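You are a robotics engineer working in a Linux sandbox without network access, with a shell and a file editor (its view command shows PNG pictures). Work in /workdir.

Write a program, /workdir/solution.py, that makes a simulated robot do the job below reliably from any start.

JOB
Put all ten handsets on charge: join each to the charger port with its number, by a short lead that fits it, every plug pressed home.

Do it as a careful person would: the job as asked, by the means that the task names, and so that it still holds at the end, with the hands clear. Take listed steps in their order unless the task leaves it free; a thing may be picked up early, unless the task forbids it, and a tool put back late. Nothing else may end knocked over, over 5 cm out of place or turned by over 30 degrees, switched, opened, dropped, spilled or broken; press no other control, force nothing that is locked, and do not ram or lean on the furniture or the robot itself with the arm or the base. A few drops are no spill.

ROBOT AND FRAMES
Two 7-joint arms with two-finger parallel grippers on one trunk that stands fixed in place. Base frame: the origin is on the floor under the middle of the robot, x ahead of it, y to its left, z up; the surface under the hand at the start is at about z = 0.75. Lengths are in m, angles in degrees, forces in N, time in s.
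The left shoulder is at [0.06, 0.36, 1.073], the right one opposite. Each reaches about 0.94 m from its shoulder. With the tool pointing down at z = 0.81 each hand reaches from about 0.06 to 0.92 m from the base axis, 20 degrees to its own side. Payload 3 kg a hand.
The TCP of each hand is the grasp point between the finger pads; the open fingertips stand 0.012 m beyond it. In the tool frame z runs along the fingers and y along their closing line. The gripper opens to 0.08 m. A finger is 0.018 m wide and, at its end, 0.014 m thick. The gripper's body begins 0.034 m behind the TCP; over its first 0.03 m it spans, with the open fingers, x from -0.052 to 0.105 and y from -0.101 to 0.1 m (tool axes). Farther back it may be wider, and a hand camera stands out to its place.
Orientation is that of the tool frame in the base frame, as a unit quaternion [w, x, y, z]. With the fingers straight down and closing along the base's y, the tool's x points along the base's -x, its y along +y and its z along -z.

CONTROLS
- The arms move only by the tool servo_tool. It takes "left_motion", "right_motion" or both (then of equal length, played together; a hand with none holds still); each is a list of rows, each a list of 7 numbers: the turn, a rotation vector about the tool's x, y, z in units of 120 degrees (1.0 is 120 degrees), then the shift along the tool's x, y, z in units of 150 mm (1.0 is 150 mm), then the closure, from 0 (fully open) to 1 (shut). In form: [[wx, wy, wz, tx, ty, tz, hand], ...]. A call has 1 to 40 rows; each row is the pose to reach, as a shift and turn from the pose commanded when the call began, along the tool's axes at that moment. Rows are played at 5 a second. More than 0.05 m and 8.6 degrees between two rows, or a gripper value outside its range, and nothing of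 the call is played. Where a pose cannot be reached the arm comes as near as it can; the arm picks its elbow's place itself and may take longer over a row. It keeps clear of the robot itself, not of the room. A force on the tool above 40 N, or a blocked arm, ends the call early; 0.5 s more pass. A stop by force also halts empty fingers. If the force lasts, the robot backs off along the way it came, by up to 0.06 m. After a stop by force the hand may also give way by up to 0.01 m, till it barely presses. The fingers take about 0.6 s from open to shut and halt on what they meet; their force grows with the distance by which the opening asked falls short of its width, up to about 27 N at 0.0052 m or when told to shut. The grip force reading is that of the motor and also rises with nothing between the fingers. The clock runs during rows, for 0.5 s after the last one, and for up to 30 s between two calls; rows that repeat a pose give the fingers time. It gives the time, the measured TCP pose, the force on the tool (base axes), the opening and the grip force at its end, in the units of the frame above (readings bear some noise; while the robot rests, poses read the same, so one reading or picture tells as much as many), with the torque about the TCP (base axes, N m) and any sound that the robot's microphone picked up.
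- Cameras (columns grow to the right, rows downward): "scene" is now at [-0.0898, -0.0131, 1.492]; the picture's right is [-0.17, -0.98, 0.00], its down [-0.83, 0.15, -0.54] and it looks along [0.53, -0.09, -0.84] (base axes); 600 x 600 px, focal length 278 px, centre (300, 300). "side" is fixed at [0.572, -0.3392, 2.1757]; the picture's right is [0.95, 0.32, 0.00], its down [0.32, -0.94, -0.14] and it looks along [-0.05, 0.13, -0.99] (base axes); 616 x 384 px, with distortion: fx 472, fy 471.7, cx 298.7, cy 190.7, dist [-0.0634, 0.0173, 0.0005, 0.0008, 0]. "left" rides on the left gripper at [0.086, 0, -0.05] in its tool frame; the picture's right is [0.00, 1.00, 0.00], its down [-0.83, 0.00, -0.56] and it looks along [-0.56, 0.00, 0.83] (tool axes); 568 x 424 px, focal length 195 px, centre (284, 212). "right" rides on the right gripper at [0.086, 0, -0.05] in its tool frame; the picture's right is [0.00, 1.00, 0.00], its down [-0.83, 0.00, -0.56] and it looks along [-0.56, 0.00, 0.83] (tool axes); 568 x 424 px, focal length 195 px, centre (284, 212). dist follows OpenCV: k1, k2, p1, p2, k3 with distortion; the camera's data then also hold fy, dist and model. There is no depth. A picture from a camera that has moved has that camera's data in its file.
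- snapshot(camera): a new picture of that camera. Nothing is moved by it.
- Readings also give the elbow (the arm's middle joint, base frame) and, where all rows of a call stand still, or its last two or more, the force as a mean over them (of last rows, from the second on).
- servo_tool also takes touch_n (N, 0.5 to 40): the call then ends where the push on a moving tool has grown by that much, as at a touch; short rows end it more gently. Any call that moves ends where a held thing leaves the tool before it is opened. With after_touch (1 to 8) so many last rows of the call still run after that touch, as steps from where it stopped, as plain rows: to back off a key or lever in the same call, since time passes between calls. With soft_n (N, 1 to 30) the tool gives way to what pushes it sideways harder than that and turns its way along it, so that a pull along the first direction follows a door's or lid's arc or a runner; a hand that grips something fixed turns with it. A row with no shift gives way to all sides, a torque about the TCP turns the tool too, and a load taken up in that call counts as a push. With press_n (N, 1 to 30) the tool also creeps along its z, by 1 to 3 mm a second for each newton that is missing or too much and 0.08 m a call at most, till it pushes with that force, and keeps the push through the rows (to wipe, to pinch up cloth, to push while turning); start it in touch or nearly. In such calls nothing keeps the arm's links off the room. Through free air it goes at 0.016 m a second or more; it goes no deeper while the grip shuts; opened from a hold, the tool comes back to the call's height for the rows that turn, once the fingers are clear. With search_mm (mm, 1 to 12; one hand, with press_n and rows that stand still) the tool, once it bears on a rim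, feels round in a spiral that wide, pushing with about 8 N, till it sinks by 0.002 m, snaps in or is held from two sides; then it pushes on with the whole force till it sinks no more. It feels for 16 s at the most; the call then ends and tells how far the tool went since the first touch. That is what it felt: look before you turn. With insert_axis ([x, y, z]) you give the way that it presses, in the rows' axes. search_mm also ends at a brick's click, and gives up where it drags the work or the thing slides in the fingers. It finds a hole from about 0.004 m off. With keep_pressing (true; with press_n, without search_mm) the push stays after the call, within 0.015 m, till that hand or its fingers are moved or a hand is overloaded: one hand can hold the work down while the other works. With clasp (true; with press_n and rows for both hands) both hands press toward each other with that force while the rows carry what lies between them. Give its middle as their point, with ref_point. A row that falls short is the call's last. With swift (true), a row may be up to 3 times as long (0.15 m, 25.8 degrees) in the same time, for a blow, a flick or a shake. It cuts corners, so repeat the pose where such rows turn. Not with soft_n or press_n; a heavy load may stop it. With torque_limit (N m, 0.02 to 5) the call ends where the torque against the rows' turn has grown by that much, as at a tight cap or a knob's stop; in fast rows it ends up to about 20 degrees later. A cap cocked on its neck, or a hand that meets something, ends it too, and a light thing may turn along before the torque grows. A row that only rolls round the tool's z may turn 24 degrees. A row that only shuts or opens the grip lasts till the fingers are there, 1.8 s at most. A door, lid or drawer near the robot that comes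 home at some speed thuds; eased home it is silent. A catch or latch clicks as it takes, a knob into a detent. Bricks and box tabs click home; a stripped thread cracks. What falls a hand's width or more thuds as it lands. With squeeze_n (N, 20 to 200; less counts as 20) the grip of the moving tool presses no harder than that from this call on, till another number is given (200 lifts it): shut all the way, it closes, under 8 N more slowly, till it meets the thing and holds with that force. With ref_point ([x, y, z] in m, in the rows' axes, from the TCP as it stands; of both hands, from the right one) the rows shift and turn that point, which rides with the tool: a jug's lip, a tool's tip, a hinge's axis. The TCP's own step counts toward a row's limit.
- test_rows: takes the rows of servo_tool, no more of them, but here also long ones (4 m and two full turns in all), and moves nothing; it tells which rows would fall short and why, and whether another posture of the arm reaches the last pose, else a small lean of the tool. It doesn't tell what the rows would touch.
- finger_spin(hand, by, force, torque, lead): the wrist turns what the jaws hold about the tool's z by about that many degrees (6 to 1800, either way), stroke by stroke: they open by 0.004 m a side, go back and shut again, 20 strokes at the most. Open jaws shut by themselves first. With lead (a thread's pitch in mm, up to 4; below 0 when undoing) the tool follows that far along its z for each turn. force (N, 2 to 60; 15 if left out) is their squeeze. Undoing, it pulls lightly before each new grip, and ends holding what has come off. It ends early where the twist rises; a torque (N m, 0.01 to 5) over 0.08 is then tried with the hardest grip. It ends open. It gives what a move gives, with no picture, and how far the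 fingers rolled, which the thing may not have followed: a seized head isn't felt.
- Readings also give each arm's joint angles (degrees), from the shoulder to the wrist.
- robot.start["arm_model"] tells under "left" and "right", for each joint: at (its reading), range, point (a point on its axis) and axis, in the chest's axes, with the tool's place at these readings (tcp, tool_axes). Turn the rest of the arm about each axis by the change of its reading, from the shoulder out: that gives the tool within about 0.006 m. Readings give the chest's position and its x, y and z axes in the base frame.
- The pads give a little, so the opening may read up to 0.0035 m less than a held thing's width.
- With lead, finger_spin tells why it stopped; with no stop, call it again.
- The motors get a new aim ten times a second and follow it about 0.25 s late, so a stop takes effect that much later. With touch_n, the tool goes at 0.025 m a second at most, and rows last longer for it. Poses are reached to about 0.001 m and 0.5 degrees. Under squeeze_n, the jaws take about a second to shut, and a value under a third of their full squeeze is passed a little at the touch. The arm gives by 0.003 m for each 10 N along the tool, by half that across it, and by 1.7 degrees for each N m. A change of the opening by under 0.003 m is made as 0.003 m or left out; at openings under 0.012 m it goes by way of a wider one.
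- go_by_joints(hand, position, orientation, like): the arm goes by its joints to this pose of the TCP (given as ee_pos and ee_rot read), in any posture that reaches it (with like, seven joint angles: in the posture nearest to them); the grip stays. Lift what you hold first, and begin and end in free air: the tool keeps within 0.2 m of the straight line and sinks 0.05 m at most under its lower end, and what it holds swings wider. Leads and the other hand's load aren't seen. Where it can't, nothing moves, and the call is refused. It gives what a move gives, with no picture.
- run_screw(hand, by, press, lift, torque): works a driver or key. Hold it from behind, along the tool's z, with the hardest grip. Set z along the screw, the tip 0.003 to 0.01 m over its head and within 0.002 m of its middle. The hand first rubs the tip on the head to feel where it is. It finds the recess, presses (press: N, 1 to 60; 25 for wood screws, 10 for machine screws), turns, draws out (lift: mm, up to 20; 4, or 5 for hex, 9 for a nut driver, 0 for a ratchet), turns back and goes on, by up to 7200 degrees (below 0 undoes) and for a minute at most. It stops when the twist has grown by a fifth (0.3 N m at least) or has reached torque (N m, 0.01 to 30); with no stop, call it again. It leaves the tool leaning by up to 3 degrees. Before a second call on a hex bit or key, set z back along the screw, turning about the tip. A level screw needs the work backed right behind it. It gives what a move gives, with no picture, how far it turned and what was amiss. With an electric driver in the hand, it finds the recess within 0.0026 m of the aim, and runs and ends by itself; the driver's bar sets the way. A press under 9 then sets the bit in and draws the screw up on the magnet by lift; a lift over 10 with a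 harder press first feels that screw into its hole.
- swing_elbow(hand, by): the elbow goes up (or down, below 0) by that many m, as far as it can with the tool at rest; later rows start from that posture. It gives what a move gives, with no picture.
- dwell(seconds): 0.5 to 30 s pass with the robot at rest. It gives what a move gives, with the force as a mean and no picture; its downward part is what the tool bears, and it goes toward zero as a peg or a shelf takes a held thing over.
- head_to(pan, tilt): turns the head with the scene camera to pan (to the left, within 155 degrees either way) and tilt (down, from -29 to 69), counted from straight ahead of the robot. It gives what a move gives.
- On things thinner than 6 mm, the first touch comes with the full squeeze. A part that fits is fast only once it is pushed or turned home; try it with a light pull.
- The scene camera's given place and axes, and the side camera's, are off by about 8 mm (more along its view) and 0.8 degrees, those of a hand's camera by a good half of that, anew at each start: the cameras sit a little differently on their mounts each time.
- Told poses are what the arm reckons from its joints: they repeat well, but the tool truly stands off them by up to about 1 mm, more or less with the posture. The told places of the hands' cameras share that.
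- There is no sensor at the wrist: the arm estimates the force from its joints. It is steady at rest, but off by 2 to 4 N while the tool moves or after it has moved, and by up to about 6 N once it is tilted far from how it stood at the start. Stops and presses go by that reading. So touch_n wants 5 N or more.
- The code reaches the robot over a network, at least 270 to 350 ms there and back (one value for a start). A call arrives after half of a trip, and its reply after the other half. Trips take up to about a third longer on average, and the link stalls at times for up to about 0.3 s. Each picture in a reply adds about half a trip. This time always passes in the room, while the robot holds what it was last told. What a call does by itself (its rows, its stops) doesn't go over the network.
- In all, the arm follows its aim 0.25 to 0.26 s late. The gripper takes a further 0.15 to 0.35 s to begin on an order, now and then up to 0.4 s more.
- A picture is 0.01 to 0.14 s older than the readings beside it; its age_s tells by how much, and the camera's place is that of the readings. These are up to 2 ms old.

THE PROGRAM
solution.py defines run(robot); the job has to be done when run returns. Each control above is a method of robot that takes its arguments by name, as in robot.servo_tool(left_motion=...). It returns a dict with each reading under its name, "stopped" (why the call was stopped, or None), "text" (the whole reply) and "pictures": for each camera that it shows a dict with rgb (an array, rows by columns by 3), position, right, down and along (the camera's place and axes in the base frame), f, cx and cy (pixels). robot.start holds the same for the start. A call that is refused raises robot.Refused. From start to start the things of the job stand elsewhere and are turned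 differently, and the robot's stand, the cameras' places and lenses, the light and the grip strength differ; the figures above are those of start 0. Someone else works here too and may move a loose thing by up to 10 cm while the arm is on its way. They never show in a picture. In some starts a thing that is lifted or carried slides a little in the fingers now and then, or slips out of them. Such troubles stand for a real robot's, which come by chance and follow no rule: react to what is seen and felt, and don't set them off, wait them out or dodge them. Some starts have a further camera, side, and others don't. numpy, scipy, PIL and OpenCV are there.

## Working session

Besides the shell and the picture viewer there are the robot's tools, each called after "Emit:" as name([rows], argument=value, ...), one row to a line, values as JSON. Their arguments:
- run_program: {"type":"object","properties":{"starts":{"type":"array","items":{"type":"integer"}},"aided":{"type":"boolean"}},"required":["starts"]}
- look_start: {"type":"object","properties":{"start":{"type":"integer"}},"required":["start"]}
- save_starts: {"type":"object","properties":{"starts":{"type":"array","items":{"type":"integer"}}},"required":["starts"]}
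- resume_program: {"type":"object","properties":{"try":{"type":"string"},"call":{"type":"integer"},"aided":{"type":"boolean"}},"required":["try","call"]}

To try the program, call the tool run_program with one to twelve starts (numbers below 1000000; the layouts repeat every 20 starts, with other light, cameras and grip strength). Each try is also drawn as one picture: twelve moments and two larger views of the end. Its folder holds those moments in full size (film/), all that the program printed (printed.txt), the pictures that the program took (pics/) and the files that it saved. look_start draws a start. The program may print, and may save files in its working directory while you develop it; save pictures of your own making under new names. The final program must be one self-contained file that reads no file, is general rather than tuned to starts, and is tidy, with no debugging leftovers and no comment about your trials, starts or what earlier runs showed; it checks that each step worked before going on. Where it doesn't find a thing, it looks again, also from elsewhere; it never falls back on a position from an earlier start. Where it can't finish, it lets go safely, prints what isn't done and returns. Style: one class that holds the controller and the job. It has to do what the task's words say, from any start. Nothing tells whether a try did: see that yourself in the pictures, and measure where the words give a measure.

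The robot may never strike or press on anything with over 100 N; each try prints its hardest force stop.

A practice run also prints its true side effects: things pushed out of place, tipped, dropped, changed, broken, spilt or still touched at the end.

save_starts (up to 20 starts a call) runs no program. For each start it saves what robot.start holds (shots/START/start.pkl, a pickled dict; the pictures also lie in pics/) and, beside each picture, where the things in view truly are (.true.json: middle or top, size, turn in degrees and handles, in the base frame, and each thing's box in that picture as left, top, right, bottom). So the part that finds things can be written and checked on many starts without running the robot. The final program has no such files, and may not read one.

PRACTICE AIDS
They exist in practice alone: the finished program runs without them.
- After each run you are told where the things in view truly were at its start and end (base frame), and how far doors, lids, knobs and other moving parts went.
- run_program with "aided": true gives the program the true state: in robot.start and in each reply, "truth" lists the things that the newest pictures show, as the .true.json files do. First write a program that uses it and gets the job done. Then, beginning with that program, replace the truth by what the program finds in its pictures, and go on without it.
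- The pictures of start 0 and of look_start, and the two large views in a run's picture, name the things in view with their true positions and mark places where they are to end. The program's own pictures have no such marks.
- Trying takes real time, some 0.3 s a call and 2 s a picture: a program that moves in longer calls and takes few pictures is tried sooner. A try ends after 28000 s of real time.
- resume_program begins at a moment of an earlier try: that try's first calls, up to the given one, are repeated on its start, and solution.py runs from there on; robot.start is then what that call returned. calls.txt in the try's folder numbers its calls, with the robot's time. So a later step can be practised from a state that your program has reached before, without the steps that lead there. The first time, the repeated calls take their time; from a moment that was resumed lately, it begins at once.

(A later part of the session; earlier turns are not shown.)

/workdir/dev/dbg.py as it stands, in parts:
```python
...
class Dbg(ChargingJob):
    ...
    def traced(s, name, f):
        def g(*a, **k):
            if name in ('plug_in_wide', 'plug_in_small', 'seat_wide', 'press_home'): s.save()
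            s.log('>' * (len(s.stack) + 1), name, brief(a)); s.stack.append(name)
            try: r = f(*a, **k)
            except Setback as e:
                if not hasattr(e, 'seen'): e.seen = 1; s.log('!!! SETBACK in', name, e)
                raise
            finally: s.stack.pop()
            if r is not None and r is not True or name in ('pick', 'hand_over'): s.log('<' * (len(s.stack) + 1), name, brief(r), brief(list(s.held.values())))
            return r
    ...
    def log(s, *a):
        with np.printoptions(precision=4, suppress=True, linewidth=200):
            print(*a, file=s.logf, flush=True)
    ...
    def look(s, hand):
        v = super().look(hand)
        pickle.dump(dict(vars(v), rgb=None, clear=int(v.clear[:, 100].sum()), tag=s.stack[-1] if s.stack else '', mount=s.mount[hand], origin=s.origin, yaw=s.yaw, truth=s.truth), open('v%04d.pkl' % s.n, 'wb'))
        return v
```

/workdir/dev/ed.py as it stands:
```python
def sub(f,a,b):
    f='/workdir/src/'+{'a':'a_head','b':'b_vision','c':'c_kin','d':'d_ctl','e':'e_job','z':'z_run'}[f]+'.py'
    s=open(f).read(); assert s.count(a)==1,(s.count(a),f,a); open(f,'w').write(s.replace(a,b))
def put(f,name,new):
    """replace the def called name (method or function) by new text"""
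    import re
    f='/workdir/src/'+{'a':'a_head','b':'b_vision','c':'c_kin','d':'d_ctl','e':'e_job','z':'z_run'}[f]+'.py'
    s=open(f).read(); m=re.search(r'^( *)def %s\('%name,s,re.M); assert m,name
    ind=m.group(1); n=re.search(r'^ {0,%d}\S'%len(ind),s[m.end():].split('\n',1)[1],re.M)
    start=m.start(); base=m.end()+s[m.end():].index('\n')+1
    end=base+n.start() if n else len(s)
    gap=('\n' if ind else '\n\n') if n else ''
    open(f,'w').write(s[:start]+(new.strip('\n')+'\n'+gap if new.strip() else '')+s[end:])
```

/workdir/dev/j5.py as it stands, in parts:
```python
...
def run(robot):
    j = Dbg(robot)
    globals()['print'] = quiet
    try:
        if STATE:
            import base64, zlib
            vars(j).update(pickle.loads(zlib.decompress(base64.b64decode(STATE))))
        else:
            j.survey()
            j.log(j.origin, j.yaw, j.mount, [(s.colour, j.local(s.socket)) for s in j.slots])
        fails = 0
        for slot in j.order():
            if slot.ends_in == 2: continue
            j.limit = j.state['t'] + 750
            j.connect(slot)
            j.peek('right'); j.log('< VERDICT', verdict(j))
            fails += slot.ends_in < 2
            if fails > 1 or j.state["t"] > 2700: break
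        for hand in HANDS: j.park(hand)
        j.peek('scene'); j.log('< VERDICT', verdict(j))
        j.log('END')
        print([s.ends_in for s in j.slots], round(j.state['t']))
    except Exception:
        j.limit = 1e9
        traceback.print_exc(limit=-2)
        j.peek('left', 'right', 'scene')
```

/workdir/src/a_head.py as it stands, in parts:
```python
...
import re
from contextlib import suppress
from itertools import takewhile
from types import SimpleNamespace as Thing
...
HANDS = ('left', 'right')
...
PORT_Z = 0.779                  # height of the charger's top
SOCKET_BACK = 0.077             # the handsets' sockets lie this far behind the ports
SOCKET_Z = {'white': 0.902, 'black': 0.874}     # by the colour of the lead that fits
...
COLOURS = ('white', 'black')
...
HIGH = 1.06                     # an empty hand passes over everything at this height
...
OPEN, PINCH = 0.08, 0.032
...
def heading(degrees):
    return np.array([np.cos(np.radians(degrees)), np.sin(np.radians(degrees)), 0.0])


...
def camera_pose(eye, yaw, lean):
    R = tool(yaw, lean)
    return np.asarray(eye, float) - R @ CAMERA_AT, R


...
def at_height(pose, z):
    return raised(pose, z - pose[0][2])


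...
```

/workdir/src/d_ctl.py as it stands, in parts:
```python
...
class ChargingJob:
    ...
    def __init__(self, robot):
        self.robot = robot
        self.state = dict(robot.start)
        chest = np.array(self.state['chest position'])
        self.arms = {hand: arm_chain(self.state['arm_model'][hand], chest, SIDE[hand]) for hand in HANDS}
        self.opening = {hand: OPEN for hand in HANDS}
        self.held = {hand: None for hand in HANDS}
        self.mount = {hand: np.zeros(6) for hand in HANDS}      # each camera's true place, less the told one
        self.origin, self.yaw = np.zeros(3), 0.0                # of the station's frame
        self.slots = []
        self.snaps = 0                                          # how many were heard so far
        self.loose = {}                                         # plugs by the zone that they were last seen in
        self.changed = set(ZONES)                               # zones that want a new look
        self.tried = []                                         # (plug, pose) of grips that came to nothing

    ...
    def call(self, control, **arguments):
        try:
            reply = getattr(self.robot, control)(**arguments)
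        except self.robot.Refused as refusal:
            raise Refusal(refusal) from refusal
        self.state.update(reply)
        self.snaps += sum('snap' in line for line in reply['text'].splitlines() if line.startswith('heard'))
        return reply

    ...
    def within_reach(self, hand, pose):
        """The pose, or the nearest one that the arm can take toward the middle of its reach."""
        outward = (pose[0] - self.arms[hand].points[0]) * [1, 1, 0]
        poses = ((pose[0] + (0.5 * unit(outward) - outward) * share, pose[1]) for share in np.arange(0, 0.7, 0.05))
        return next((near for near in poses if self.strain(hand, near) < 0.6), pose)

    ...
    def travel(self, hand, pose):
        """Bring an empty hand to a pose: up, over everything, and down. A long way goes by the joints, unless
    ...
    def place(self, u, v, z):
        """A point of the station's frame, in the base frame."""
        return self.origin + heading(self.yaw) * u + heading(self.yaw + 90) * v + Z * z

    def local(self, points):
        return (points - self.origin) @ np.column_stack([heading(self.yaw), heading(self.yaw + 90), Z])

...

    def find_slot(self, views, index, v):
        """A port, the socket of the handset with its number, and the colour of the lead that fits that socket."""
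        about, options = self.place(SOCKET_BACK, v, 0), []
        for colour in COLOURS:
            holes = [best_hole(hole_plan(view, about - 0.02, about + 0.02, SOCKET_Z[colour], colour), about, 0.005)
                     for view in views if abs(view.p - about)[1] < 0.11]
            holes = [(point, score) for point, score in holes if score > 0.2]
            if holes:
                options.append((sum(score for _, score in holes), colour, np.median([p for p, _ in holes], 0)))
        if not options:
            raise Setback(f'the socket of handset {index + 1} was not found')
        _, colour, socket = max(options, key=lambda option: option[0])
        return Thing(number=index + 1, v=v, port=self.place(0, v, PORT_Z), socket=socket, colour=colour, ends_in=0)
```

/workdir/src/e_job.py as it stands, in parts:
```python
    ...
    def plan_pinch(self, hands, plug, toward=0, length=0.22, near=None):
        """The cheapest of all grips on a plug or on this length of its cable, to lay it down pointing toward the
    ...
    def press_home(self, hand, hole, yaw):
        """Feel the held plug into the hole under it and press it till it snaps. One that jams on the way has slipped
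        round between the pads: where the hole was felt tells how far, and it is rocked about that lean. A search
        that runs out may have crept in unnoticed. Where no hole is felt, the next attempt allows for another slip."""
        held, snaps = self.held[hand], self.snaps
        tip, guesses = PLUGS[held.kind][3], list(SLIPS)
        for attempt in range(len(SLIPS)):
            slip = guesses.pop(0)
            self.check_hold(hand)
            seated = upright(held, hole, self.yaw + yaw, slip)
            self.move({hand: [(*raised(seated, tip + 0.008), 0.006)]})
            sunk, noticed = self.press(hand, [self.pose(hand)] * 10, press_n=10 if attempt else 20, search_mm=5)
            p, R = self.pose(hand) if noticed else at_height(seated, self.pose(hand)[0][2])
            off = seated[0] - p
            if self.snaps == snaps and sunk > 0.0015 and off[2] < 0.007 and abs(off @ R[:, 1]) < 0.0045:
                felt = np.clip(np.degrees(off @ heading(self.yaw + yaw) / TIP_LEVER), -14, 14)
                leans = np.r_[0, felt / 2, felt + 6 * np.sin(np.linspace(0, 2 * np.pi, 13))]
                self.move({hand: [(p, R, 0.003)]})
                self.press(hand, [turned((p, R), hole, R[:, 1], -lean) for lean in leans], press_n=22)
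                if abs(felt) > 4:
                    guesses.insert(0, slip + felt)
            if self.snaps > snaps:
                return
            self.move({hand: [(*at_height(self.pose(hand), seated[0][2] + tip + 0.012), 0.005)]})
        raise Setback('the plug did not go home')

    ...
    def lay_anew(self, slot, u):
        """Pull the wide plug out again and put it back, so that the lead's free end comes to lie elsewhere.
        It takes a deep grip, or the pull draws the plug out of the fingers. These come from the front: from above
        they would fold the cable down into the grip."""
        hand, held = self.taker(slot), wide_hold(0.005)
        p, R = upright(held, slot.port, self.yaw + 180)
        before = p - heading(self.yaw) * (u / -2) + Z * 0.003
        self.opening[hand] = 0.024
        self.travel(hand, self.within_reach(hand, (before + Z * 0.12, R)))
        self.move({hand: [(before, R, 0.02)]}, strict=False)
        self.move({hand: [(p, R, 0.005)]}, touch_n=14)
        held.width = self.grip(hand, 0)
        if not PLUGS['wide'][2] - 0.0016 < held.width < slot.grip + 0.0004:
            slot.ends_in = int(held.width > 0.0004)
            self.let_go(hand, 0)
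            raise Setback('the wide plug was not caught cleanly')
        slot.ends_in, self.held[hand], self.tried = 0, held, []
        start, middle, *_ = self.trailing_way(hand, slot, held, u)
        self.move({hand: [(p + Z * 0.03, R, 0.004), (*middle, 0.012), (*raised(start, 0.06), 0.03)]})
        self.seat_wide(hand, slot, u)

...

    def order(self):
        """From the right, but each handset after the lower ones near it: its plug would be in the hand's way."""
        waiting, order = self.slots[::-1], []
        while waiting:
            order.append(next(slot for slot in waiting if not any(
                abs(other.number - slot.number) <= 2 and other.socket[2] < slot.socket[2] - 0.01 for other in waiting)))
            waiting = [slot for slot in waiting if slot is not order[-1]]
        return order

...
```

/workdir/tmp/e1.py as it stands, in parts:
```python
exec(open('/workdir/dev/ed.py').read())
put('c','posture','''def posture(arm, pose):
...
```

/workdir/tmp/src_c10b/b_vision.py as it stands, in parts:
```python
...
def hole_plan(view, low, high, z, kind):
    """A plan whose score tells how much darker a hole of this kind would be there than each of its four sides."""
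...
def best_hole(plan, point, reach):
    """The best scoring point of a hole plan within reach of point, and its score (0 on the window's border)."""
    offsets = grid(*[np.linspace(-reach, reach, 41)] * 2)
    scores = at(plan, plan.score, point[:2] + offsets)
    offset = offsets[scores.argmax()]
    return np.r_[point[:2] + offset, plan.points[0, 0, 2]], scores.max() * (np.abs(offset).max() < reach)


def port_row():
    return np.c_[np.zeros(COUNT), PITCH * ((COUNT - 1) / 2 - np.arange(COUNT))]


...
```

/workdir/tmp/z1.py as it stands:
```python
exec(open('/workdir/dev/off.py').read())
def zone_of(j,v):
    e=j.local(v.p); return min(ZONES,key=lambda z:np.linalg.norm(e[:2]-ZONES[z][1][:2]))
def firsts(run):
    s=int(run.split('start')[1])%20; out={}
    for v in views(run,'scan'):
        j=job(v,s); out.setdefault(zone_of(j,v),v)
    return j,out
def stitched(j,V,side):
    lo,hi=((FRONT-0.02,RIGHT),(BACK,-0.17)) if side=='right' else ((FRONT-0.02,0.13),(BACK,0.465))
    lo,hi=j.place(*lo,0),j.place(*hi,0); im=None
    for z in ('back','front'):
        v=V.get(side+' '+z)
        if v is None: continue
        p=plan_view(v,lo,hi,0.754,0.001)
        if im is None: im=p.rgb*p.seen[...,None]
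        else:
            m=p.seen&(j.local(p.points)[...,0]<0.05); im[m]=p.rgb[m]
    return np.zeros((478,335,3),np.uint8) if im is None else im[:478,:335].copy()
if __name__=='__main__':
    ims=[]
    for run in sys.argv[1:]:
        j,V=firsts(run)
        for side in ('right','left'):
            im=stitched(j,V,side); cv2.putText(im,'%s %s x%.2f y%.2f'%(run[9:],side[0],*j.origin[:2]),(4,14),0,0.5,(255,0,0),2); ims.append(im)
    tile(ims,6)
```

```bash
cd /workdir; cat > tmp/e2.py <<'E'
exec(open('/workdir/dev/ed.py').read())
sub('e',"before = p - heading(self.yaw) * (u / -2) + Z * 0.003","before = p - heading(self.yaw) * 0.045 + Z * 0.003")
E
python3 tmp/e2.py; cat > tmp/z6.py <<'E'
exec(open('/workdir/tmp/z1.py').read().split("if __name__")[0])
D=pickle.load(open('/workdir/tmp/first_scans.pkl','rb'))
print(list(D))
for run in D:
    o,yaw,Z_,N=D[run]
    j,V=firsts(run); j.origin,j.yaw=o,yaw
    j.loose={z:list(P) for z,P in Z_.items()}; j.changed=set()
    col={1:'white',2:'black',3:'white',4:'white',5:'black',6:'white',7:'black',8:'white',9:'black',10:'white'}
    out=[]
    for p in j.loose.get('right back',[])+j.loose.get('left back',[]):
        r=[]
        for done in ((),(7,8,9,10) if j.local(p.middle)[1]<0 else (2,3,4,5,6,7,8,9,10)):
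            j.slots=[Thing(number=i+1,v=v,port=j.place(0,v,PORT_Z),socket=j.place(SOCKET_BACK,v,SOCKET_Z[col[i+1]]),colour=col[i+1],ends_in=2*(i+1 in done)) for i,(_,v) in enumerate(port_row())]
            t=time.time(); c,h,g=j.plan_pinch(HANDS,p)
            r.append('%.1f%s%s'%(c,h[0] if h else '','C' if g and g.half<0.004 else ''))
        u,v,_=j.local(p.middle)
        out.append('%s%s(%.2f,%.2f) %s>%s'%(p.colour[0],p.kind[:2],u,v,*r))
    print(run,' | '.join(out),flush=True)
E
time python3 tmp/z6.py
```

```text
['021_start1', '021_start4', '021_start6', '021_start8', '021_start10', '021_start11', '021_start14', '021_start15', '021_start16', '021_start17', '021_start18', '026_start13', '026_start7', '022_start2', '019_start12', '019_start3', '019_start5', '018_start0']
021_start1 wwi(0.05,-0.34) 0.0r>0.0r | wwh(0.09,-0.34) 0.0r>0.0r | bbl(0.06,-0.26) 0.4r>1.2r | bwi(0.20,-0.27) 10.5r>11.7rC | bbl(0.24,-0.27) 13.2rC>13.2rC | wwh(0.09,0.26) 0.4l>0.4l | wwi(0.15,0.25) 1.9r>1.9r | bbl(0.22,0.18) inf>inf | bwi(0.18,0.19) 12.5lC>12.5lC | wwh(0.19,0.27) 5.3lC>5.3lC
021_start4 wwi(0.10,-0.30) 0.0r>0.4r | bbl(0.22,-0.28) 14.7rC>14.7rC | wwh(0.13,-0.28) 0.0r>0.6r | bwi(0.18,-0.28) 8.9rC>9.4rC | wwh(0.04,-0.25) 0.7r>1.5r | wwh(0.07,0.28) 0.0l>0.0l | bwi(0.11,0.28) 0.0l>0.0l | wwi(0.20,0.22) 7.8lC>7.8lC | bwi(0.15,0.29) 1.5l>1.5l | wwh(0.24,0.22) 8.2lC>8.2lC
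021_start6 bbl(0.23,-0.30) 5.5rC>5.5rC | bwi(0.19,-0.29) 5.0rC>5.0rC | wwh(0.22,-0.22) 5.5rC>5.7rC | wwi(0.18,-0.20) 4.7rC>5.3rC | bbl(0.06,-0.28) 0.0r>0.5r | bwi(0.11,0.29) 0.0l>0.0l | wwh(0.06,0.27) 0.0l>0.0l | wwi(0.19,0.25) 8.9lC>8.9lC | bwi(0.15,0.30) 0.6l>0.6l | wwh(0.24,0.25) 9.0lC>9.0lC
021_start8 wwi(0.15,-0.25) 1.2r>1.2r | wwh(0.18,-0.24) 6.7rC>6.7rC | bbl(0.24,-0.17) 13.9rC>14.4rC | bwi(0.20,-0.17) 15.1rC>17.8rC | bbl(0.07,-0.29) 0.0r>0.0r | bwi(0.11,0.29) 0.0l>0.0l | bwi(0.15,0.28) 1.0l>1.0l | wwh(0.06,0.31) 0.0l>0.0l | wwi(0.20,0.25) 9.4lC>9.4lC | wwh(0.24,0.25) 9.6lC>9.6lC
021_start10 wwi(0.11,-0.30) 0.0r>0.4r | wwh(0.15,-0.29) 1.5r>2.2r | bbl(0.20,-0.22) 6.4rC>6.4rC | bwi(0.16,-0.22) 4.4r>5.9rC | bbl(0.07,-0.28) 0.0r>0.0r | wwi(0.17,0.24) 3.7l>3.7l | wwh(0.06,0.30) 0.0l>0.0l | bwi(0.11,0.33) 0.0l>0.0l | bbl(0.15,0.34) 2.0l>2.0l | wwh(0.21,0.24) 5.8lC>5.8lC
021_start11 wwh(0.15,-0.29) 2.3r>3.1r | wwi(0.11,-0.30) 0.0r>0.4r | bbl(0.21,-0.17) 5.3rC>6.2rC | bwi(0.17,-0.17) 5.5rC>6.0rC | bbl(0.06,-0.30) 0.0r>0.0r | wwi(0.08,0.28) 0.0l>0.0l | wwi(0.18,0.28) 5.5lC>5.5lC | wwh(0.13,0.29) 0.0l>0.0l | bbl(0.22,0.19) 14.0lC>14.0lC | bwi(0.18,0.19) 11.8lC>11.8lC | wwh(0.23,0.30) 6.2lC>6.2lC
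021_start14 wwi(0.12,-0.29) 1.5r>1.9r | wwh(0.16,-0.27) 5.0r>5.0r | bbl(0.06,-0.31) 0.0r>0.0r | bbl(0.22,-0.22) 5.3rC>5.3rC | bwi(0.18,-0.21) 5.1rC>5.6rC | wwh(0.08,0.29) 0.0l>0.0l | bwi(0.15,0.24) 1.8l>1.8l | wwi(0.17,0.34) 5.0l>5.0l | bwi(0.11,0.24) 0.7l>0.7l | wwh(0.21,0.34) 22.2lC>22.2lC
021_start15 wwh(0.10,-0.26) 0.4r>0.7r | wwi(0.05,-0.26) 0.4r>0.8r | bbl(0.24,-0.29) 14.7rC>14.7rC | bwi(0.19,-0.30) 6.1r>7.0r | bwi(0.10,0.27) 0.1l>0.1l | wwh(0.06,0.31) 0.0l>0.0l | wwi(0.20,0.31) 2.6l>2.6l | bbl(0.14,0.26) 0.7l>0.7l | wwh(0.23,0.33) 5.5lC>5.5lC
021_start16 bbl(0.22,-0.34) inf>inf | bbl(0.06,-0.28) 0.0r>0.0r | bwi(0.18,-0.35) 4.6r>5.1r | wwi(0.18,-0.19) 4.8rC>5.7rC | wwh(0.22,-0.21) 5.3rC>5.6rC | bwi(0.10,0.28) 0.0l>0.0l | bwi(0.14,0.28) 0.0l>0.0l | wwh(0.06,0.29) 0.0l>0.0l | wwi(0.19,0.27) 7.7lC>7.7lC | wwh(0.23,0.27) 7.6lC>7.6lC
021_start17 wwi(0.10,-0.30) 0.0r>0.4r | wwh(0.15,-0.31) 0.3r>1.0r | bwi(0.18,-0.20) 6.0rC>7.9rC | bbl(0.06,-0.29) 0.0r>0.0r | bbl(0.22,-0.22) 5.7rC>5.7rC | wwi(0.07,0.26) 0.6l>0.6l | wwh(0.11,0.30) 0.0l>0.0l | bwi(0.18,0.20) 9.9lC>9.9lC | bbl(0.22,0.20) 11.2lC>11.2lC | wwi(0.18,0.32) 4.9l>4.9l | wwh(0.23,0.31) 13.4lC>13.4lC
021_start18 wwh(0.20,-0.20) 5.7rC>6.3rC | bbl(0.23,-0.32) 6.3rC>6.3rC | wwi(0.17,-0.22) 4.8rC>5.8rC | bwi(0.19,-0.30) 5.4r>5.6rC | bbl(0.07,-0.32) 0.0r>0.3r | wwh(0.06,0.28) 0.0l>0.0l | bwi(0.10,0.31) 0.0l>0.0l | bwi(0.14,0.30) 0.0l>0.0l | wwi(0.18,0.17) 14.1lC>14.1lC | wwh(0.22,0.15) inf>inf
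026_start13 wwi(0.13,-0.27) 0.0r>0.7r | bbl(0.07,-0.31) 0.0r>0.0r | wwh(0.17,-0.28) 11.8rC>11.8rC | bbl(0.18,-0.34) 7.5rC>7.5rC | bwi(0.13,-0.34) 2.7r>2.9r | wwh(0.09,0.32) 3.0l>3.0l | wwi(0.19,0.28) 3.8l>3.8l | wwi(0.05,0.32) 0.0l>0.0l | wwh(0.23,0.26) 15.7lC>15.7lC | bwi(0.10,0.26) 0.4l>0.4l | bbl(0.14,0.26) 0.4l>0.4l
026_start7 bwi(0.17,-0.19) 5.9rC>5.9rC | bbl(0.14,0.28) 0.0l>0.0l | wwi(0.09,0.36) 3.5l>3.5l | bwi(0.10,0.27) 0.4l>0.4l | wwh(0.07,0.29) 5.0l>5.0l | wwh(0.13,0.36) 0.0l>0.0l
022_start2 wwi(0.10,-0.27) 4.2rC>4.2r | bbl(0.23,-0.29) 6.9rC>6.9rC | wwh(0.13,-0.28) 4.2rC>5.3rC | bwi(0.19,-0.28) 5.4r>6.3rC | bbl(0.21,0.19) 5.3lC>5.3lC | bwi(0.17,0.18) 5.0lC>5.0lC | wwh(0.08,0.29) 0.0l>0.0l | wwi(0.20,0.28) 6.2lC>6.2lC | wwh(0.24,0.29) 7.6lC>7.6lC
019_start12 wwi(0.11,-0.31) 2.1r>2.5r | wwh(0.14,-0.34) 2.1r>2.3r | bwi(0.19,-0.29) 4.9r>6.5r | bbl(0.23,-0.28) 12.9rC>12.9rC | bbl(0.05,-0.30) 0.0r>0.0r | wwi(0.08,0.28) 0.0l>0.0l | bbl(0.13,0.34) 1.5l>1.5l | wwh(0.13,0.28) 0.0l>0.0l | bwi(0.09,0.35) 1.5l>1.5l | wwi(0.19,0.30) 2.4l>2.4l | wwh(0.22,0.27) 6.0l>6.0l
019_start3 wwi(0.12,-0.33) 1.6r>2.0r | wwh(0.16,-0.31) 6.2rC>6.2rC | bwi(0.21,-0.24) 6.7rC>8.4r | bwi(0.06,-0.28) 0.0r>0.5r | bwi(0.17,-0.22) 4.8rC>7.3rC | wwi(0.12,0.26) 2.4l>2.4l | bwi(0.17,0.18) 12.1lC>12.1lC | wwh(0.15,0.27) 4.5lC>4.5lC | bbl(0.21,0.19) 9.3lC>9.3lC | wwh(0.08,0.33) 0.0l>0.0l
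019_start5 wwi(0.12,-0.29) 1.5r>1.9r | bwi(0.19,-0.16) 6.8rC>6.8rC | bbl(0.24,-0.16) 8.2rC>9.3rC | wwi(0.16,-0.28) 4.7r>5.8r | bbl(0.07,-0.25) 1.2r>1.7r | wwh(0.07,0.27) 0.4l>0.4l | bwi(0.19,0.19) 7.3lC>7.3lC | bbl(0.23,0.20) 6.0lC>6.0lC | wwi(0.18,0.27) 8.1l>8.1l | wwh(0.23,0.27) 8.1lC>8.1lC
018_start0 wwh(0.07,-0.25) 0.7r>1.1r | bbl(0.23,-0.31) 8.2rC>8.2rC | bwi(0.19,-0.30) 4.0r>4.6r | bbl(0.07,-0.32) 1.5r>1.5r | wwh(0.06,0.25) 0.5l>0.5l | wwh(0.15,0.25) 0.7l>0.7l | wwi(0.10,0.25) 0.7l>0.7l | bbl(0.14,0.32) 1.5l>1.5l | bwi(0.10,0.32) 0.0l>0.0l
real	3m47.737s
user	3m44.312s
sys	0m1.995s
```

```bash
cd /workdir; grep -oh "heard.*" runs/02[79]*/log.txt | sed 's/[0-9.]\+/N/g' | cut -c1-120 | sort | uniq -c | sort -rn | head -30; grep -n "pop" runs/02[79]*/log.txt | cut -c1-260
```

```text
    200 heard: snap
     11 heard: pop
      2 heard: thud
      1 heard: thud, thud, thud
runs/029_start1/log.txt:279:#203 t=473.1 r=523 servo left_=23 | p=[0.3362, -0.166, 1.1081] w=0.0074 F=[-0.2, 1.4, 0.1] q=[62, 3, 5, 113, -22, 59, 78]  heard: pop
runs/029_start1/log.txt:879:#618 t=1469.2 r=1638 servo left_=22 | p=[0.4176, -0.1493, 0.8438] w=0.0070 F=[-1.2, 0.6, 1.2] q=[45, 30, 11, 116, -45, 32, 94] STOP  10 (left hand): the force on the tool passed its limit at 126 N (the readings are from after the st
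runs/029_start12/log.txt:256:#177 t=376.9 r=399 servo touch=14 right=8 | p=[0.7209, -0.4432, 0.7706] w=0.0479 F=[0.7, 0.5, 0.6] q=[-5, 43, -2, 106, -5, 20, 23] STOP  8 (right hand): the arm was blocked (forearm on something outside) heard: pop
runs/029_start19/log.txt:812:#559 t=1221.8 r=1248 servo left_=23 | p=[0.314, 0.1903, 1.1075] w=0.0074 F=[-2.5, -0.4, 0.3] q=[12, -49, 18, 154, 14, 75, 20]  heard: pop
runs/029_start19/log.txt:854:#591 t=1291.3 r=1320 servo left_=22 | p=[0.3634, 0.19, 1.1081] w=0.0072 F=[-1.4, 0.2, -2.2] q=[5, -41, 21, 148, 14, 71, 16]  heard: pop
runs/029_start3/log.txt:451:#308 t=702.1 r=749 servo right=12 | p=[0.447, -0.5816, 0.7706] w=0.0020 F=[0.2, 0.4, 0.2] q=[-27, 22, -2, 146, 3, 12, 79]  heard: pop
runs/029_start3/log.txt:877:#597 t=1364.2 r=1423 servo left_=23 | p=[0.3379, 0.0642, 1.1072] w=0.0088 F=[0.4, 0.5, 1.1] q=[48, -34, 3, 150, -17, 52, 60]  heard: pop
runs/029_start3/log.txt:912:#628 t=1464.8 r=1722 servo left_=22 | p=[0.3374, 0.0624, 1.1062] w=0.0080 F=[0.4, 1.4, 0.2] q=[49, -33, 3, 150, -18, 53, 61]  heard: pop
runs/029_start3/log.txt:939:#646 t=1508.2 r=1823 servo left_=23 | p=[0.3138, 0.0628, 1.1086] w=0.0080 F=[0.5, 0.7, 0.4] q=[48, -33, 5, 147, -6, 60, 54]  heard: pop
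runs/029_start3/log.txt:1406:#973 t=2276.8 r=2959 servo left_=23 | p=[0.315, 0.1784, 1.1079] w=0.0088 F=[-0.8, 1.0, 1.1] q=[13, -48, 18, 153, 15, 74, 21]  heard: pop
runs/029_start4/log.txt:1125:#774 t=1811.4 r=2153 servo left_=9 | p=[0.3775, -0.0584, 0.9326] w=0.0264 F=[1.7, 1.4, -0.2] q=[-8, 12, 63, 136, -50, 36, 94]  heard: pop
```

```bash
cd /workdir; cat > tmp/e3.py <<'E'
exec(open('/workdir/dev/ed.py').read())
sub('d',"""        self.snaps = 0                                          # how many were heard so far
""","""        self.heard = Counter()                                  # sounds: a plug snaps home and pops out
""")
sub('d',"""        self.snaps += sum('snap' in line for line in reply['text'].splitlines() if line.startswith('heard'))
""","""        self.heard.update(re.findall(r'\\w+', ' '.join(re.findall(r'^heard:(.*)', reply['text'], re.M))))
""")
sub('a',"from contextlib import suppress\n","from collections import Counter\nfrom contextlib import suppress\n")
s=open('/workdir/src/e_job.py').read()
s=s.replace("self.snaps","self.heard['snap']")
open('/workdir/src/e_job.py','w').write(s)
sub('e',"""        slot.ends_in, self.held[hand], self.tried = 0, held, []
""","""        slot.ends_in, self.held[hand], self.tried = 0, held, []
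        self.heard['pop'] -= 1      # this one is meant
""")
sub('d',"""    def find_slot(self, views, index, v):
        \"\"\"A port, the socket of the handset with its number, and the colour of the lead that fits that socket.\"\"\"
        about, options = self.place(SOCKET_BACK, v, 0), []
        for colour in COLOURS:
            holes = [best_hole(hole_plan(view, about - 0.02, about + 0.02, SOCKET_Z[colour], colour), about, 0.005)
                     for view in views if abs(view.p - about)[1] < 0.11]
            holes = [(point, score) for point, score in holes if score > 0.2]
""","""    def find_slot(self, views, index, v):
        \"\"\"A port, the socket of the handset with its number, and the colour of the lead that fits that socket.\"\"\"
        options = []
        for colour in COLOURS:
            holes = sight_hole(views, self.place(SOCKET_BACK, v, SOCKET_Z[colour]), colour, 0.005)
            holes = [(point, score) for point, score in holes if score > 0.2]
""")
sub('b',"""def port_row():""","""def sight_hole(views, about, kind, reach):
    \"\"\"The best hole of this kind near a point, and its score, for each view from nearly over it.\"\"\"
    return [best_hole(hole_plan(view, about - 0.02, about + 0.02, about[2], kind), about, reach)
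            for view in views if abs(view.p - about)[1] < 0.11]


def port_row():""")
sub('e',"""    def order(self):""","""    def inspect(self):
        \"\"\"A plug was heard to come out: look which hole is empty again.\"\"\"
        views = []
        for hand, v in (('right', -0.15), ('right', -0.05), ('left', 0.05), ('left', 0.15)):
            self.opening[hand] = PINCH
            pose = at_height(camera_pose(self.place(0.03, v, 0), 180, -15), HIGH)
            self.travel(hand, self.within_reach(hand, pose))
            views.append(self.look(hand))
        return views

    def order(self):""")
E
python3 tmp/e3.py; python3 - <<'E'
s=open('/workdir/dev/j5.py').read()
s=s.replace("""            if fails > 1 or""","""            if slot.number in (5, 1):
                j.limit = 1e9
                try: j.inspect()
                except Setback as e: j.log('!!! inspect', e)
                j.log('< ENDS', [s.ends_in for s in j.slots], dict(j.heard))
            if fails > 1 or""")
s=s.replace("round(j.state['t']))","round(j.state['t']), dict(j.heard))")
open('/workdir/dev/j5.py','w').write(s)
E
sed -i 's/if r is not None and r is not True or name in/if r is not None and r is not True and name != "inspect" or name in/' dev/dbg.py
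dev/mk.sh dev/j5.py; grep -n "heard" runs/029_start4/calls.txt | head -3; python3 - <<'E'
import re
from collections import Counter
c=Counter(); t="abc\nheard: thud, thud, thud\nfoo heard: x"
c.update(re.findall(r'\w+', ' '.join(re.findall(r'^heard:(.*)', t, re.M)))); print(c)
E
grep -n "press_home" -A3 src/e_job.py | head -5; cp -r src tmp/src_c11
```

```text
Counter({'thud': 3})
412:    def press_home(self, hand, hole, yaw):
413-        """Feel the held plug into the hole under it and press it till it snaps. One that jams on the way has slipped
414-        round between the pads: where the hole was felt tells how far, and it is rocked about that lean. A search
415-        that runs out may have crept in unnoticed. Where no hole is felt, the next attempt allows for another slip."""
--
```

Emit:
run_program(starts=[40,42,45,47,48,50], aided=true)

```text
start 40: the program ran to its end; ended at 1908 s after 846 calls; force stops 0; side effects: none; picture: runs/031_start40/film.png
truly, at the start (base frame, m): short white lead middle [0.637, 0.218, 0.752]; wide white plug middle [0.585, 0.145, 0.754], turned -2.0 degrees; narrow white plug middle [0.627, 0.15, 0.753], turned 107.0 degrees; short black lead middle [0.364, -0.5, 0.752]; wide black plug middle [0.348, -0.411, 0.754], turned 87.0 degrees; round-pin black plug middle [0.39, -0.414, 0.754], turned -109.0 degrees; short white lead middle [0.52, 0.238, 0.752]; wide white plug middle [0.5, 0.15, 0.754], turned -89.0 degrees; narrow white plug middle [0.542, 0.151, 0.753], turned 93.0 degrees; short white lead middle [0.38, 0.23, 0.756]; wide white plug middle [0.338, 0.153, 0.754], turned -105.0 degrees; narrow white plug middle [0.378, 0.142, 0.753], turned -79.0 degrees; short black lead middle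 [0.67, -0.495, 0.752]; wide black plug middle [0.67, -0.404, 0.754], turned 77.0 degrees; round-pin black plug middle [0.711, -0.414, 0.754], turned -118.0 degrees; short white lead middle [0.57, -0.426, 0.752]
truly, at the end (base frame, m): short white lead middle [0.536, 0.078, 0.874]; wide white plug middle [0.482, 0.067, 0.79], turned -90.0 degrees; narrow white plug middle [0.558, 0.067, 0.914], turned -91.0 degrees; short black lead middle [0.526, -0.272, 0.869]; wide black plug middle [0.482, -0.236, 0.79], turned -90.0 degrees; round-pin black plug middle [0.558, -0.236, 0.884], turned -180.0 degrees; short white lead middle [0.505, -0.08, 0.892]; wide white plug middle [0.482, -0.047, 0.79], turned -89.0 degrees; narrow white plug middle [0.559, -0.047, 0.914], turned 90.0 degrees; short white lead middle [0.523, -0.241, 0.871]; wide white plug middle [0.482, -0.274, 0.79], turned -90.0 degrees; narrow white plug middle [0.558, -0.274, 0.914], turned -90.0 degrees; short black lead middle [0.53, 0.007, 0.887]; wide black plug middle [0.482, 0.03, 0.789], turned -90.0 degrees; round-pin black plug middle [0.558, 0.03, 0.883], turned 179.0 degrees; short white lead middle [0.527, 0.002, 0.89]
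[2, 2, 2, 2, 2, 2, 2, 2, 2, 2] 1908 {'snap': 20}

start 42: the program ran to its end; ended at 2261 s after 959 calls; force stops 0; side effects: none; picture: runs/031_start42/film.png
truly, at the start (base frame, m): short white lead middle [0.672, 0.269, 0.752]; wide white plug middle [0.676, 0.179, 0.754], turned -73.0 degrees; narrow white plug middle [0.717, 0.192, 0.753], turned 109.0 degrees; short black lead middle [0.332, -0.504, 0.752]; wide black plug middle [0.315, -0.415, 0.754], turned 88.0 degrees; round-pin black plug middle [0.357, -0.417, 0.754], turned -107.0 degrees; short white lead middle [0.537, 0.278, 0.752]; wide white plug middle [0.516, 0.191, 0.754], turned -89.0 degrees; narrow white plug middle [0.558, 0.192, 0.753], turned 93.0 degrees; short white lead middle [0.335, 0.163, 0.752]; wide white plug middle [0.331, 0.071, 0.754], turned -82.0 degrees; narrow white plug middle [0.373, 0.084, 0.753], turned 99.0 degrees; short black lead middle [0.665, -0.471, 0.753]; wide black plug middle [0.674, -0.383, 0.754], turned 32.0 degrees; round-pin black plug middle [0.711, -0.391, 0.754], turned -43.0 degrees; short white lead middle [0.614, -0.462, 0.753]
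truly, at the end (base frame, m): short white lead middle [0.504, 0.064, 0.903]; wide white plug middle [0.482, 0.068, 0.79], turned -90.0 degrees; narrow white plug middle [0.558, 0.068, 0.914], turned -91.0 degrees; short black lead middle [0.523, -0.269, 0.877]; wide black plug middle [0.482, -0.236, 0.79], turned -90.0 degrees; round-pin black plug middle [0.559, -0.235, 0.884], turned 180.0 degrees; short white lead middle [0.505, -0.095, 0.884]; wide white plug middle [0.482, -0.122, 0.79], turned -90.0 degrees; narrow white plug middle [0.558, -0.122, 0.914], turned 90.0 degrees; short white lead middle [0.5, -0.243, 0.891]; wide white plug middle [0.482, -0.274, 0.79], turned -90.0 degrees; narrow white plug middle [0.558, -0.274, 0.914], turned 91.0 degrees; short black lead middle [0.526, -0.005, 0.879]; wide black plug middle [0.482, 0.029, 0.79], turned -90.0 degrees; round-pin black plug middle [0.558, 0.03, 0.883], turned 180.0 degrees; short white lead middle [0.504, 0.024, 0.887]
[2, 2, 2, 2, 2, 2, 2, 2, 2, 2] 2261 {'snap': 20, 'thud': 1}

start 45: the program ran to its end; ended at 1777 s after 800 calls; force stops 0; side effects: none; picture: runs/031_start45/film.png
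truly, at the start (base frame, m): short white lead middle [0.638, 0.206, 0.752]; wide white plug middle [0.616, 0.119, 0.754], turned -101.0 degrees; narrow white plug middle [0.658, 0.119, 0.753], turned 92.0 degrees; short black lead middle [0.332, -0.512, 0.752]; wide black plug middle [0.277, -0.44, 0.754], turned 114.0 degrees; round-pin black plug middle [0.315, -0.423, 0.754], turned -105.0 degrees; short white lead middle [0.448, 0.19, 0.752]; wide white plug middle [0.46, 0.101, 0.754], turned -39.0 degrees; narrow white plug middle [0.499, 0.117, 0.753], turned 108.0 degrees; short white lead middle [0.348, 0.185, 0.753]; wide white plug middle [0.292, 0.113, 0.754], turned 24.0 degrees; narrow white plug middle [0.33, 0.1, 0.753], turned -11.0 degrees; short black lead middle [0.642, -0.401, 0.752]; wide black plug middle [0.626, -0.312, 0.754], turned 86.0 degrees; round-pin black plug middle [0.668, -0.314, 0.754], turned -108.0 degrees; short white lead middle [0.591, -0.528, 0.752]
truly, at the end (base frame, m): short white lead middle [0.443, -0.037, 0.901]; wide white plug middle [0.432, -0.058, 0.79], turned -89.0 degrees; narrow white plug middle [0.508, -0.058, 0.914], turned 91.0 degrees; short black lead middle [0.469, -0.321, 0.882]; wide black plug middle [0.432, -0.287, 0.79], turned -90.0 degrees; round-pin black plug middle [0.508, -0.286, 0.883], turned -180.0 degrees; short white lead middle [0.432, -0.135, 0.888]; wide white plug middle [0.406, -0.107, 0.784], turned -97.0 degrees; narrow white plug middle [0.505, -0.096, 0.915], turned 90.0 degrees; short white lead middle [0.457, -0.295, 0.879]; wide white plug middle [0.432, -0.324, 0.79], turned -90.0 degrees; narrow white plug middle [0.508, -0.324, 0.914], turned 90.0 degrees; short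 black lead middle [0.469, 0.014, 0.877]; wide black plug middle [0.432, -0.02, 0.79], turned -89.0 degrees; round-pin black plug middle [0.508, -0.021, 0.884], turned 0.0 degrees; short white lead middle [0.445, 0.017, 0.903]
[2, 2, 2, 2, 2, 2, 2, 2, 2, 2] 1776 {'snap': 20, 'pop': 1}

start 47: the program ran to its end; ended at 1956 s after 838 calls; force stops 0; side effects: none; picture: runs/031_start47/film.png
truly, at the start (base frame, m): short white lead middle [0.552, 0.292, 0.752]; wide white plug middle [0.519, 0.208, 0.754], turned 101.0 degrees; narrow white plug middle [0.561, 0.203, 0.753], turned -34.0 degrees; short black lead middle [0.271, -0.498, 0.752]; wide black plug middle [0.299, -0.411, 0.754], turned 59.0 degrees; round-pin black plug middle [0.335, -0.433, 0.754], turned -137.0 degrees; short white lead middle [0.468, 0.219, 0.752]; wide white plug middle [0.456, 0.13, 0.754], turned -84.0 degrees; narrow white plug middle [0.498, 0.135, 0.753], turned 99.0 degrees; short white lead middle [0.292, 0.189, 0.752]; wide white plug middle [0.269, 0.103, 0.754], turned -91.0 degrees; narrow white plug middle [0.311, 0.102, 0.753], turned 127.0 degrees; short black lead middle [0.615, -0.436, 0.752]; wide black plug middle [0.606, -0.342, 0.754], turned -60.0 degrees; round-pin black plug middle [0.644, -0.361, 0.754], turned -130.0 degrees; short white lead middle [0.521, -0.525, 0.753]
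truly, at the end (base frame, m): short white lead middle [0.443, -0.035, 0.899]; wide white plug middle [0.432, -0.058, 0.79], turned -90.0 degrees; narrow white plug middle [0.508, -0.058, 0.914], turned 90.0 degrees; short black lead middle [0.468, -0.319, 0.882]; wide black plug middle [0.432, -0.286, 0.79], turned -90.0 degrees; round-pin black plug middle [0.508, -0.286, 0.883], turned -179.0 degrees; short white lead middle [0.43, -0.12, 0.88]; wide white plug middle [0.395, -0.114, 0.763], turned -152.0 degrees; narrow white plug middle [0.507, -0.096, 0.915], turned 89.0 degrees; short white lead middle [0.459, -0.219, 0.881]; wide white plug middle [0.432, -0.248, 0.79], turned -90.0 degrees; narrow white plug middle [0.508, -0.248, 0.914], turned 91.0 degrees; short black lead middle [0.45, -0.132, 0.9]; wide black plug middle [0.432, -0.134, 0.79], turned -90.0 degrees; round-pin black plug middle [0.508, -0.134, 0.884], turned 180.0 degrees; short white lead middle [0.454, 0.049, 0.892]
[2, 2, 2, 2, 2, 2, 2, 2, 2, 2] 1956 {'snap': 20, 'pop': 1}

start 48: the program ran to its end; ended at 2415 s after 1065 calls; force stops 0; side effects: none; picture: runs/031_start48/film.png
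truly, at the start (base frame, m): short white lead middle [0.756, 0.183, 0.752]; wide white plug middle [0.734, 0.096, 0.754], turned -90.0 degrees; narrow white plug middle [0.776, 0.096, 0.753], turned 93.0 degrees; short black lead middle [0.482, -0.418, 0.754]; wide black plug middle [0.423, -0.352, 0.754], turned 111.0 degrees; round-pin black plug middle [0.459, -0.331, 0.754], turned -118.0 degrees; short white lead middle [0.608, 0.245, 0.752]; wide white plug middle [0.556, 0.172, 0.754], turned -112.0 degrees; narrow white plug middle [0.595, 0.156, 0.753], turned 71.0 degrees; short white lead middle [0.432, 0.098, 0.77]; wide white plug middle [0.397, 0.034, 0.754], turned -179.0 degrees; narrow white plug middle [0.437, 0.019, 0.753], turned -28.0 degrees; short black lead middle [0.755, -0.41, 0.752]; wide black plug middle [0.727, -0.324, 0.754], turned 92.0 degrees; round-pin black plug middle [0.769, -0.321, 0.754], turned -120.0 degrees; short white lead middle [0.721, -0.481, 0.752]
truly, at the end (base frame, m): short white lead middle [0.548, -0.084, 0.897]; wide white plug middle [0.532, -0.058, 0.79], turned -90.0 degrees; narrow white plug middle [0.609, -0.058, 0.914], turned 88.0 degrees; short black lead middle [0.548, -0.294, 0.883]; wide black plug middle [0.532, -0.286, 0.789], turned -90.0 degrees; round-pin black plug middle [0.608, -0.286, 0.884], turned -90.0 degrees; short white lead middle [0.554, -0.131, 0.89]; wide white plug middle [0.532, -0.097, 0.79], turned -89.0 degrees; narrow white plug middle [0.609, -0.096, 0.914], turned 90.0 degrees; short white lead middle [0.581, -0.354, 0.881]; wide white plug middle [0.532, -0.324, 0.79], turned -89.0 degrees; narrow white plug middle [0.608, -0.324, 0.914], turned 90.0 degrees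; short black lead middle [0.581, -0.01, 0.881]; wide black plug middle [0.532, -0.02, 0.79], turned -90.0 degrees; round-pin black plug middle [0.608, -0.02, 0.884], turned 1.0 degrees; short white lead middle [0.591, 0.027, 0.883]
[2, 2, 2, 2, 2, 2, 2, 1, 2, 2] 2414 {'snap': 19, 'thud': 1}

start 50: the program ran to its end; ended at 1716 s after 745 calls; force stops 0; side effects: none; picture: runs/031_start50/film.png
truly, at the start (base frame, m): short white lead middle [0.629, 0.173, 0.752]; wide white plug middle [0.599, 0.088, 0.754], turned -96.0 degrees; narrow white plug middle [0.64, 0.084, 0.753], turned 87.0 degrees; short black lead middle [0.254, -0.47, 0.752]; wide black plug middle [0.277, -0.382, 0.754], turned 62.0 degrees; round-pin black plug middle [0.316, -0.404, 0.755], turned 61.0 degrees; short white lead middle [0.454, 0.226, 0.752]; wide white plug middle [0.454, 0.137, 0.754], turned -76.0 degrees; narrow white plug middle [0.495, 0.147, 0.753], turned 107.0 degrees; short white lead middle [0.331, 0.201, 0.752]; wide white plug middle [0.293, 0.12, 0.754], turned -101.0 degrees; narrow white plug middle [0.334, 0.112, 0.753], turned 94.0 degrees; short black lead middle [0.62, -0.46, 0.752]; wide black plug middle [0.588, -0.374, 0.754], turned 82.0 degrees; round-pin black plug middle [0.63, -0.372, 0.754], turned -91.0 degrees; short white lead middle [0.589, -0.532, 0.752]
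truly, at the end (base frame, m): short white lead middle [0.629, 0.173, 0.752]; wide white plug middle [0.599, 0.088, 0.754], turned -96.0 degrees; narrow white plug middle [0.64, 0.084, 0.753], turned 87.0 degrees; short black lead middle [0.472, -0.32, 0.876]; wide black plug middle [0.432, -0.286, 0.79], turned -89.0 degrees; round-pin black plug middle [0.508, -0.286, 0.884], turned -180.0 degrees; short white lead middle [0.436, -0.16, 0.902]; wide white plug middle [0.432, -0.172, 0.79], turned -90.0 degrees; narrow white plug middle [0.508, -0.172, 0.914], turned 90.0 degrees; short white lead middle [0.446, -0.293, 0.897]; wide white plug middle [0.432, -0.323, 0.79], turned -90.0 degrees; narrow white plug middle [0.508, -0.324, 0.914], turned 89.0 degrees; short black lead middle [0.429, 0.068, 0.775]; wide black plug middle [0.432, -0.02, 0.79], turned -90.0 degrees; round-pin black plug middle [0.391, 0.098, 0.755], turned -105.0 degrees; short white lead middle [0.569, -0.535, 0.752]
Traceback (most recent call last):
  File "solution.py", line 691, in swing_to
    reply = self.call('go_by_joints', hand=hand, position=pose[0].tolist(), orientation=[w, x, y, z],
  File "solution.py", line 1530, in call
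    if s.state['t'] > s.limit: raise RuntimeError('too long')
                               ^^^^^^^^^^^^^^^^^^^^^^^^^^^^^^
RuntimeError: too long
```

```bash
cd /workdir; for s in 45 47; do echo == $s; grep -n -B12 -A3 "heard: pop" runs/031_start$s/log.txt | cut -c1-230; done
```

```text
== 45
968-#658 t=1466.5 r=1954 servo right=1 | p=[0.3563, -0.0387, 1.0644] w=0.0322 F=[-0.3, 0.3, 0.0] q=[43, -28, -2, 156, 63, 36, -97] 
969-#659 t=1469.3 r=1958 servo right=6 | p=[0.356, -0.0974, 1.169] w=0.0322 F=[0.6, -0.2, 0.5] q=[34, -43, -5, 153, 45, 54, -83] 
970-#660 t=1471.8 r=1962 go_by hand=right | p=[0.3599, -0.3994, 1.4] w=0.0322 F=[-1.8, -0.9, -0.2] q=[-5, -34, -2, 101, -1, 113, -56] 
971-<< hand_over None [<held wide face [ 0.0034 -0.      0.023 ] w 0.0070> None]
972->> seat_wide [left <slot 3>]
973-#661 t=1474.2 r=1966 servo left_=6 | p=[0.3385, 0.1024, 1.0532] w=0.0070 F=[-0.8, -2.2, 2.0] q=[21, -36, 24, 155, 9, 51, 36] 
974-#662 t=1478.2 r=1974 servo left_=16 | p=[0.4269, -0.0575, 0.821] w=0.0070 F=[-0.8, -2.1, 2.6] q=[5, 34, 44, 127, -76, 37, 108] 
975->>> press_home [left [ 0.4319 -0.058   0.779 ] 180]
976-#663 t=1478.2 r=1975 snaps camer=left 
977-#664 t=1479.8 r=1978 servo left_=1 | p=[0.4269, -0.0589, 0.8192] w=0.0070 F=[0.8, -2.2, 2.8] q=[5, 34, 44, 126, -76, 37, 108] 
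978-#665 t=1484.9 r=1993 servo left_=10 press=20 searc=5 | p=[0.4271, -0.0581, 0.8036] w=0.0070 F=[1.1, -1.6, 1.0] q=[7, 36, 42, 126, -79, 36, 111] STOP  10 (left hand): sank the left : [0.0002, 0.0001, -0.0065] heard: snap
979-#666 t=1486.1 r=1996 servo left_=1 | p=[0.427, -0.058, 0.8035] w=0.0259 F=[0.3, -1.1, 0.1] q=[7, 36, 42, 126, -79, 36, 111] 
980:#667 t=1488.9 r=2003 servo left_=9 | p=[0.3791, -0.0581, 0.9342] w=0.0259 F=[-0.3, -0.1, 0.7] q=[-8, 11, 62, 136, -49, 36, 93]  heard: pop
981-> plug_in_small [<slot 3>]
982->> find_free_end [<slot 3>]
983-#668 t=1491.7 r=2006 servo left_=9 | p=[0.3755, 0.0418, 1.0608] w=0.0318 F=[-0.8, -2.5, -1.2] q=[1, -10, 37, 127, 18, 78, 31] 
== 47
939-#642 t=1480.0 r=1918 servo right=1 | p=[0.3562, -0.0371, 1.0659] w=0.0321 F=[-0.5, 2.0, -2.5] q=[46, -28, -4, 156, 60, 35, -95] 
940-#643 t=1482.1 r=1921 servo right=6 | p=[0.3565, -0.0982, 1.1705] w=0.0321 F=[0.1, 1.2, -1.8] q=[36, -43, -6, 153, 43, 53, -81] 
941-#644 t=1484.6 r=1925 go_by hand=right | p=[0.36, -0.4003, 1.3999] w=0.0321 F=[-1.0, 1.1, -1.7] q=[-5, -34, -2, 101, -1, 113, -56] 
942-<< hand_over None [<held wide face [ 0.0029 -0.      0.0235] w 0.0072> None]
943->> seat_wide [left <slot 3>]
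944-#645 t=1487.2 r=1929 servo left_=7 | p=[0.3383, 0.1025, 1.0536] w=0.0072 F=[-1.4, -0.1, 2.1] q=[21, -36, 24, 155, 9, 51, 37] 
945-#646 t=1491.2 r=1936 servo left_=16 | p=[0.4265, -0.059, 0.8231] w=0.0072 F=[-0.8, -0.7, 2.5] q=[4, 34, 45, 126, -77, 37, 108] 
946->>> press_home [left [ 0.4318 -0.058   0.779 ] 180]
947-#647 t=1491.2 r=1938 snaps camer=left 
948-#648 t=1492.8 r=1940 servo left_=1 | p=[0.4265, -0.0578, 0.8189] w=0.0072 F=[-0.7, 0.8, 1.5] q=[4, 34, 45, 126, -77, 37, 108] 
949-#649 t=1497.9 r=1953 servo left_=10 press=20 searc=5 | p=[0.4262, -0.0572, 0.7995] w=0.0072 F=[0.1, 3.1, 2.0] q=[6, 37, 42, 125, -80, 37, 111] STOP  10 (left hand): sank the left : [-0.0002, 0.0001, -0.0074] heard: snap
950-#650 t=1499.4 r=1957 servo left_=1 | p=[0.4262, -0.0572, 0.7995] w=0.0261 F=[0.2, 2.6, 0.6] q=[6, 37, 42, 125, -80, 37, 111] 
951:#651 t=1502.1 r=1962 servo left_=9 | p=[0.379, -0.0568, 0.9307] w=0.0261 F=[-1.6, 1.7, 1.4] q=[-9, 12, 63, 136, -50, 36, 94]  heard: pop
952-> plug_in_small [<slot 3>]
953->> find_free_end [<slot 3>]
954-#652 t=1505.6 r=1964 servo left_=9 | p=[0.3747, 0.042, 1.0596] w=0.0321 F=[0.2, 0.4, 2.8] q=[0, -10, 39, 127, 18, 78, 31] 
```

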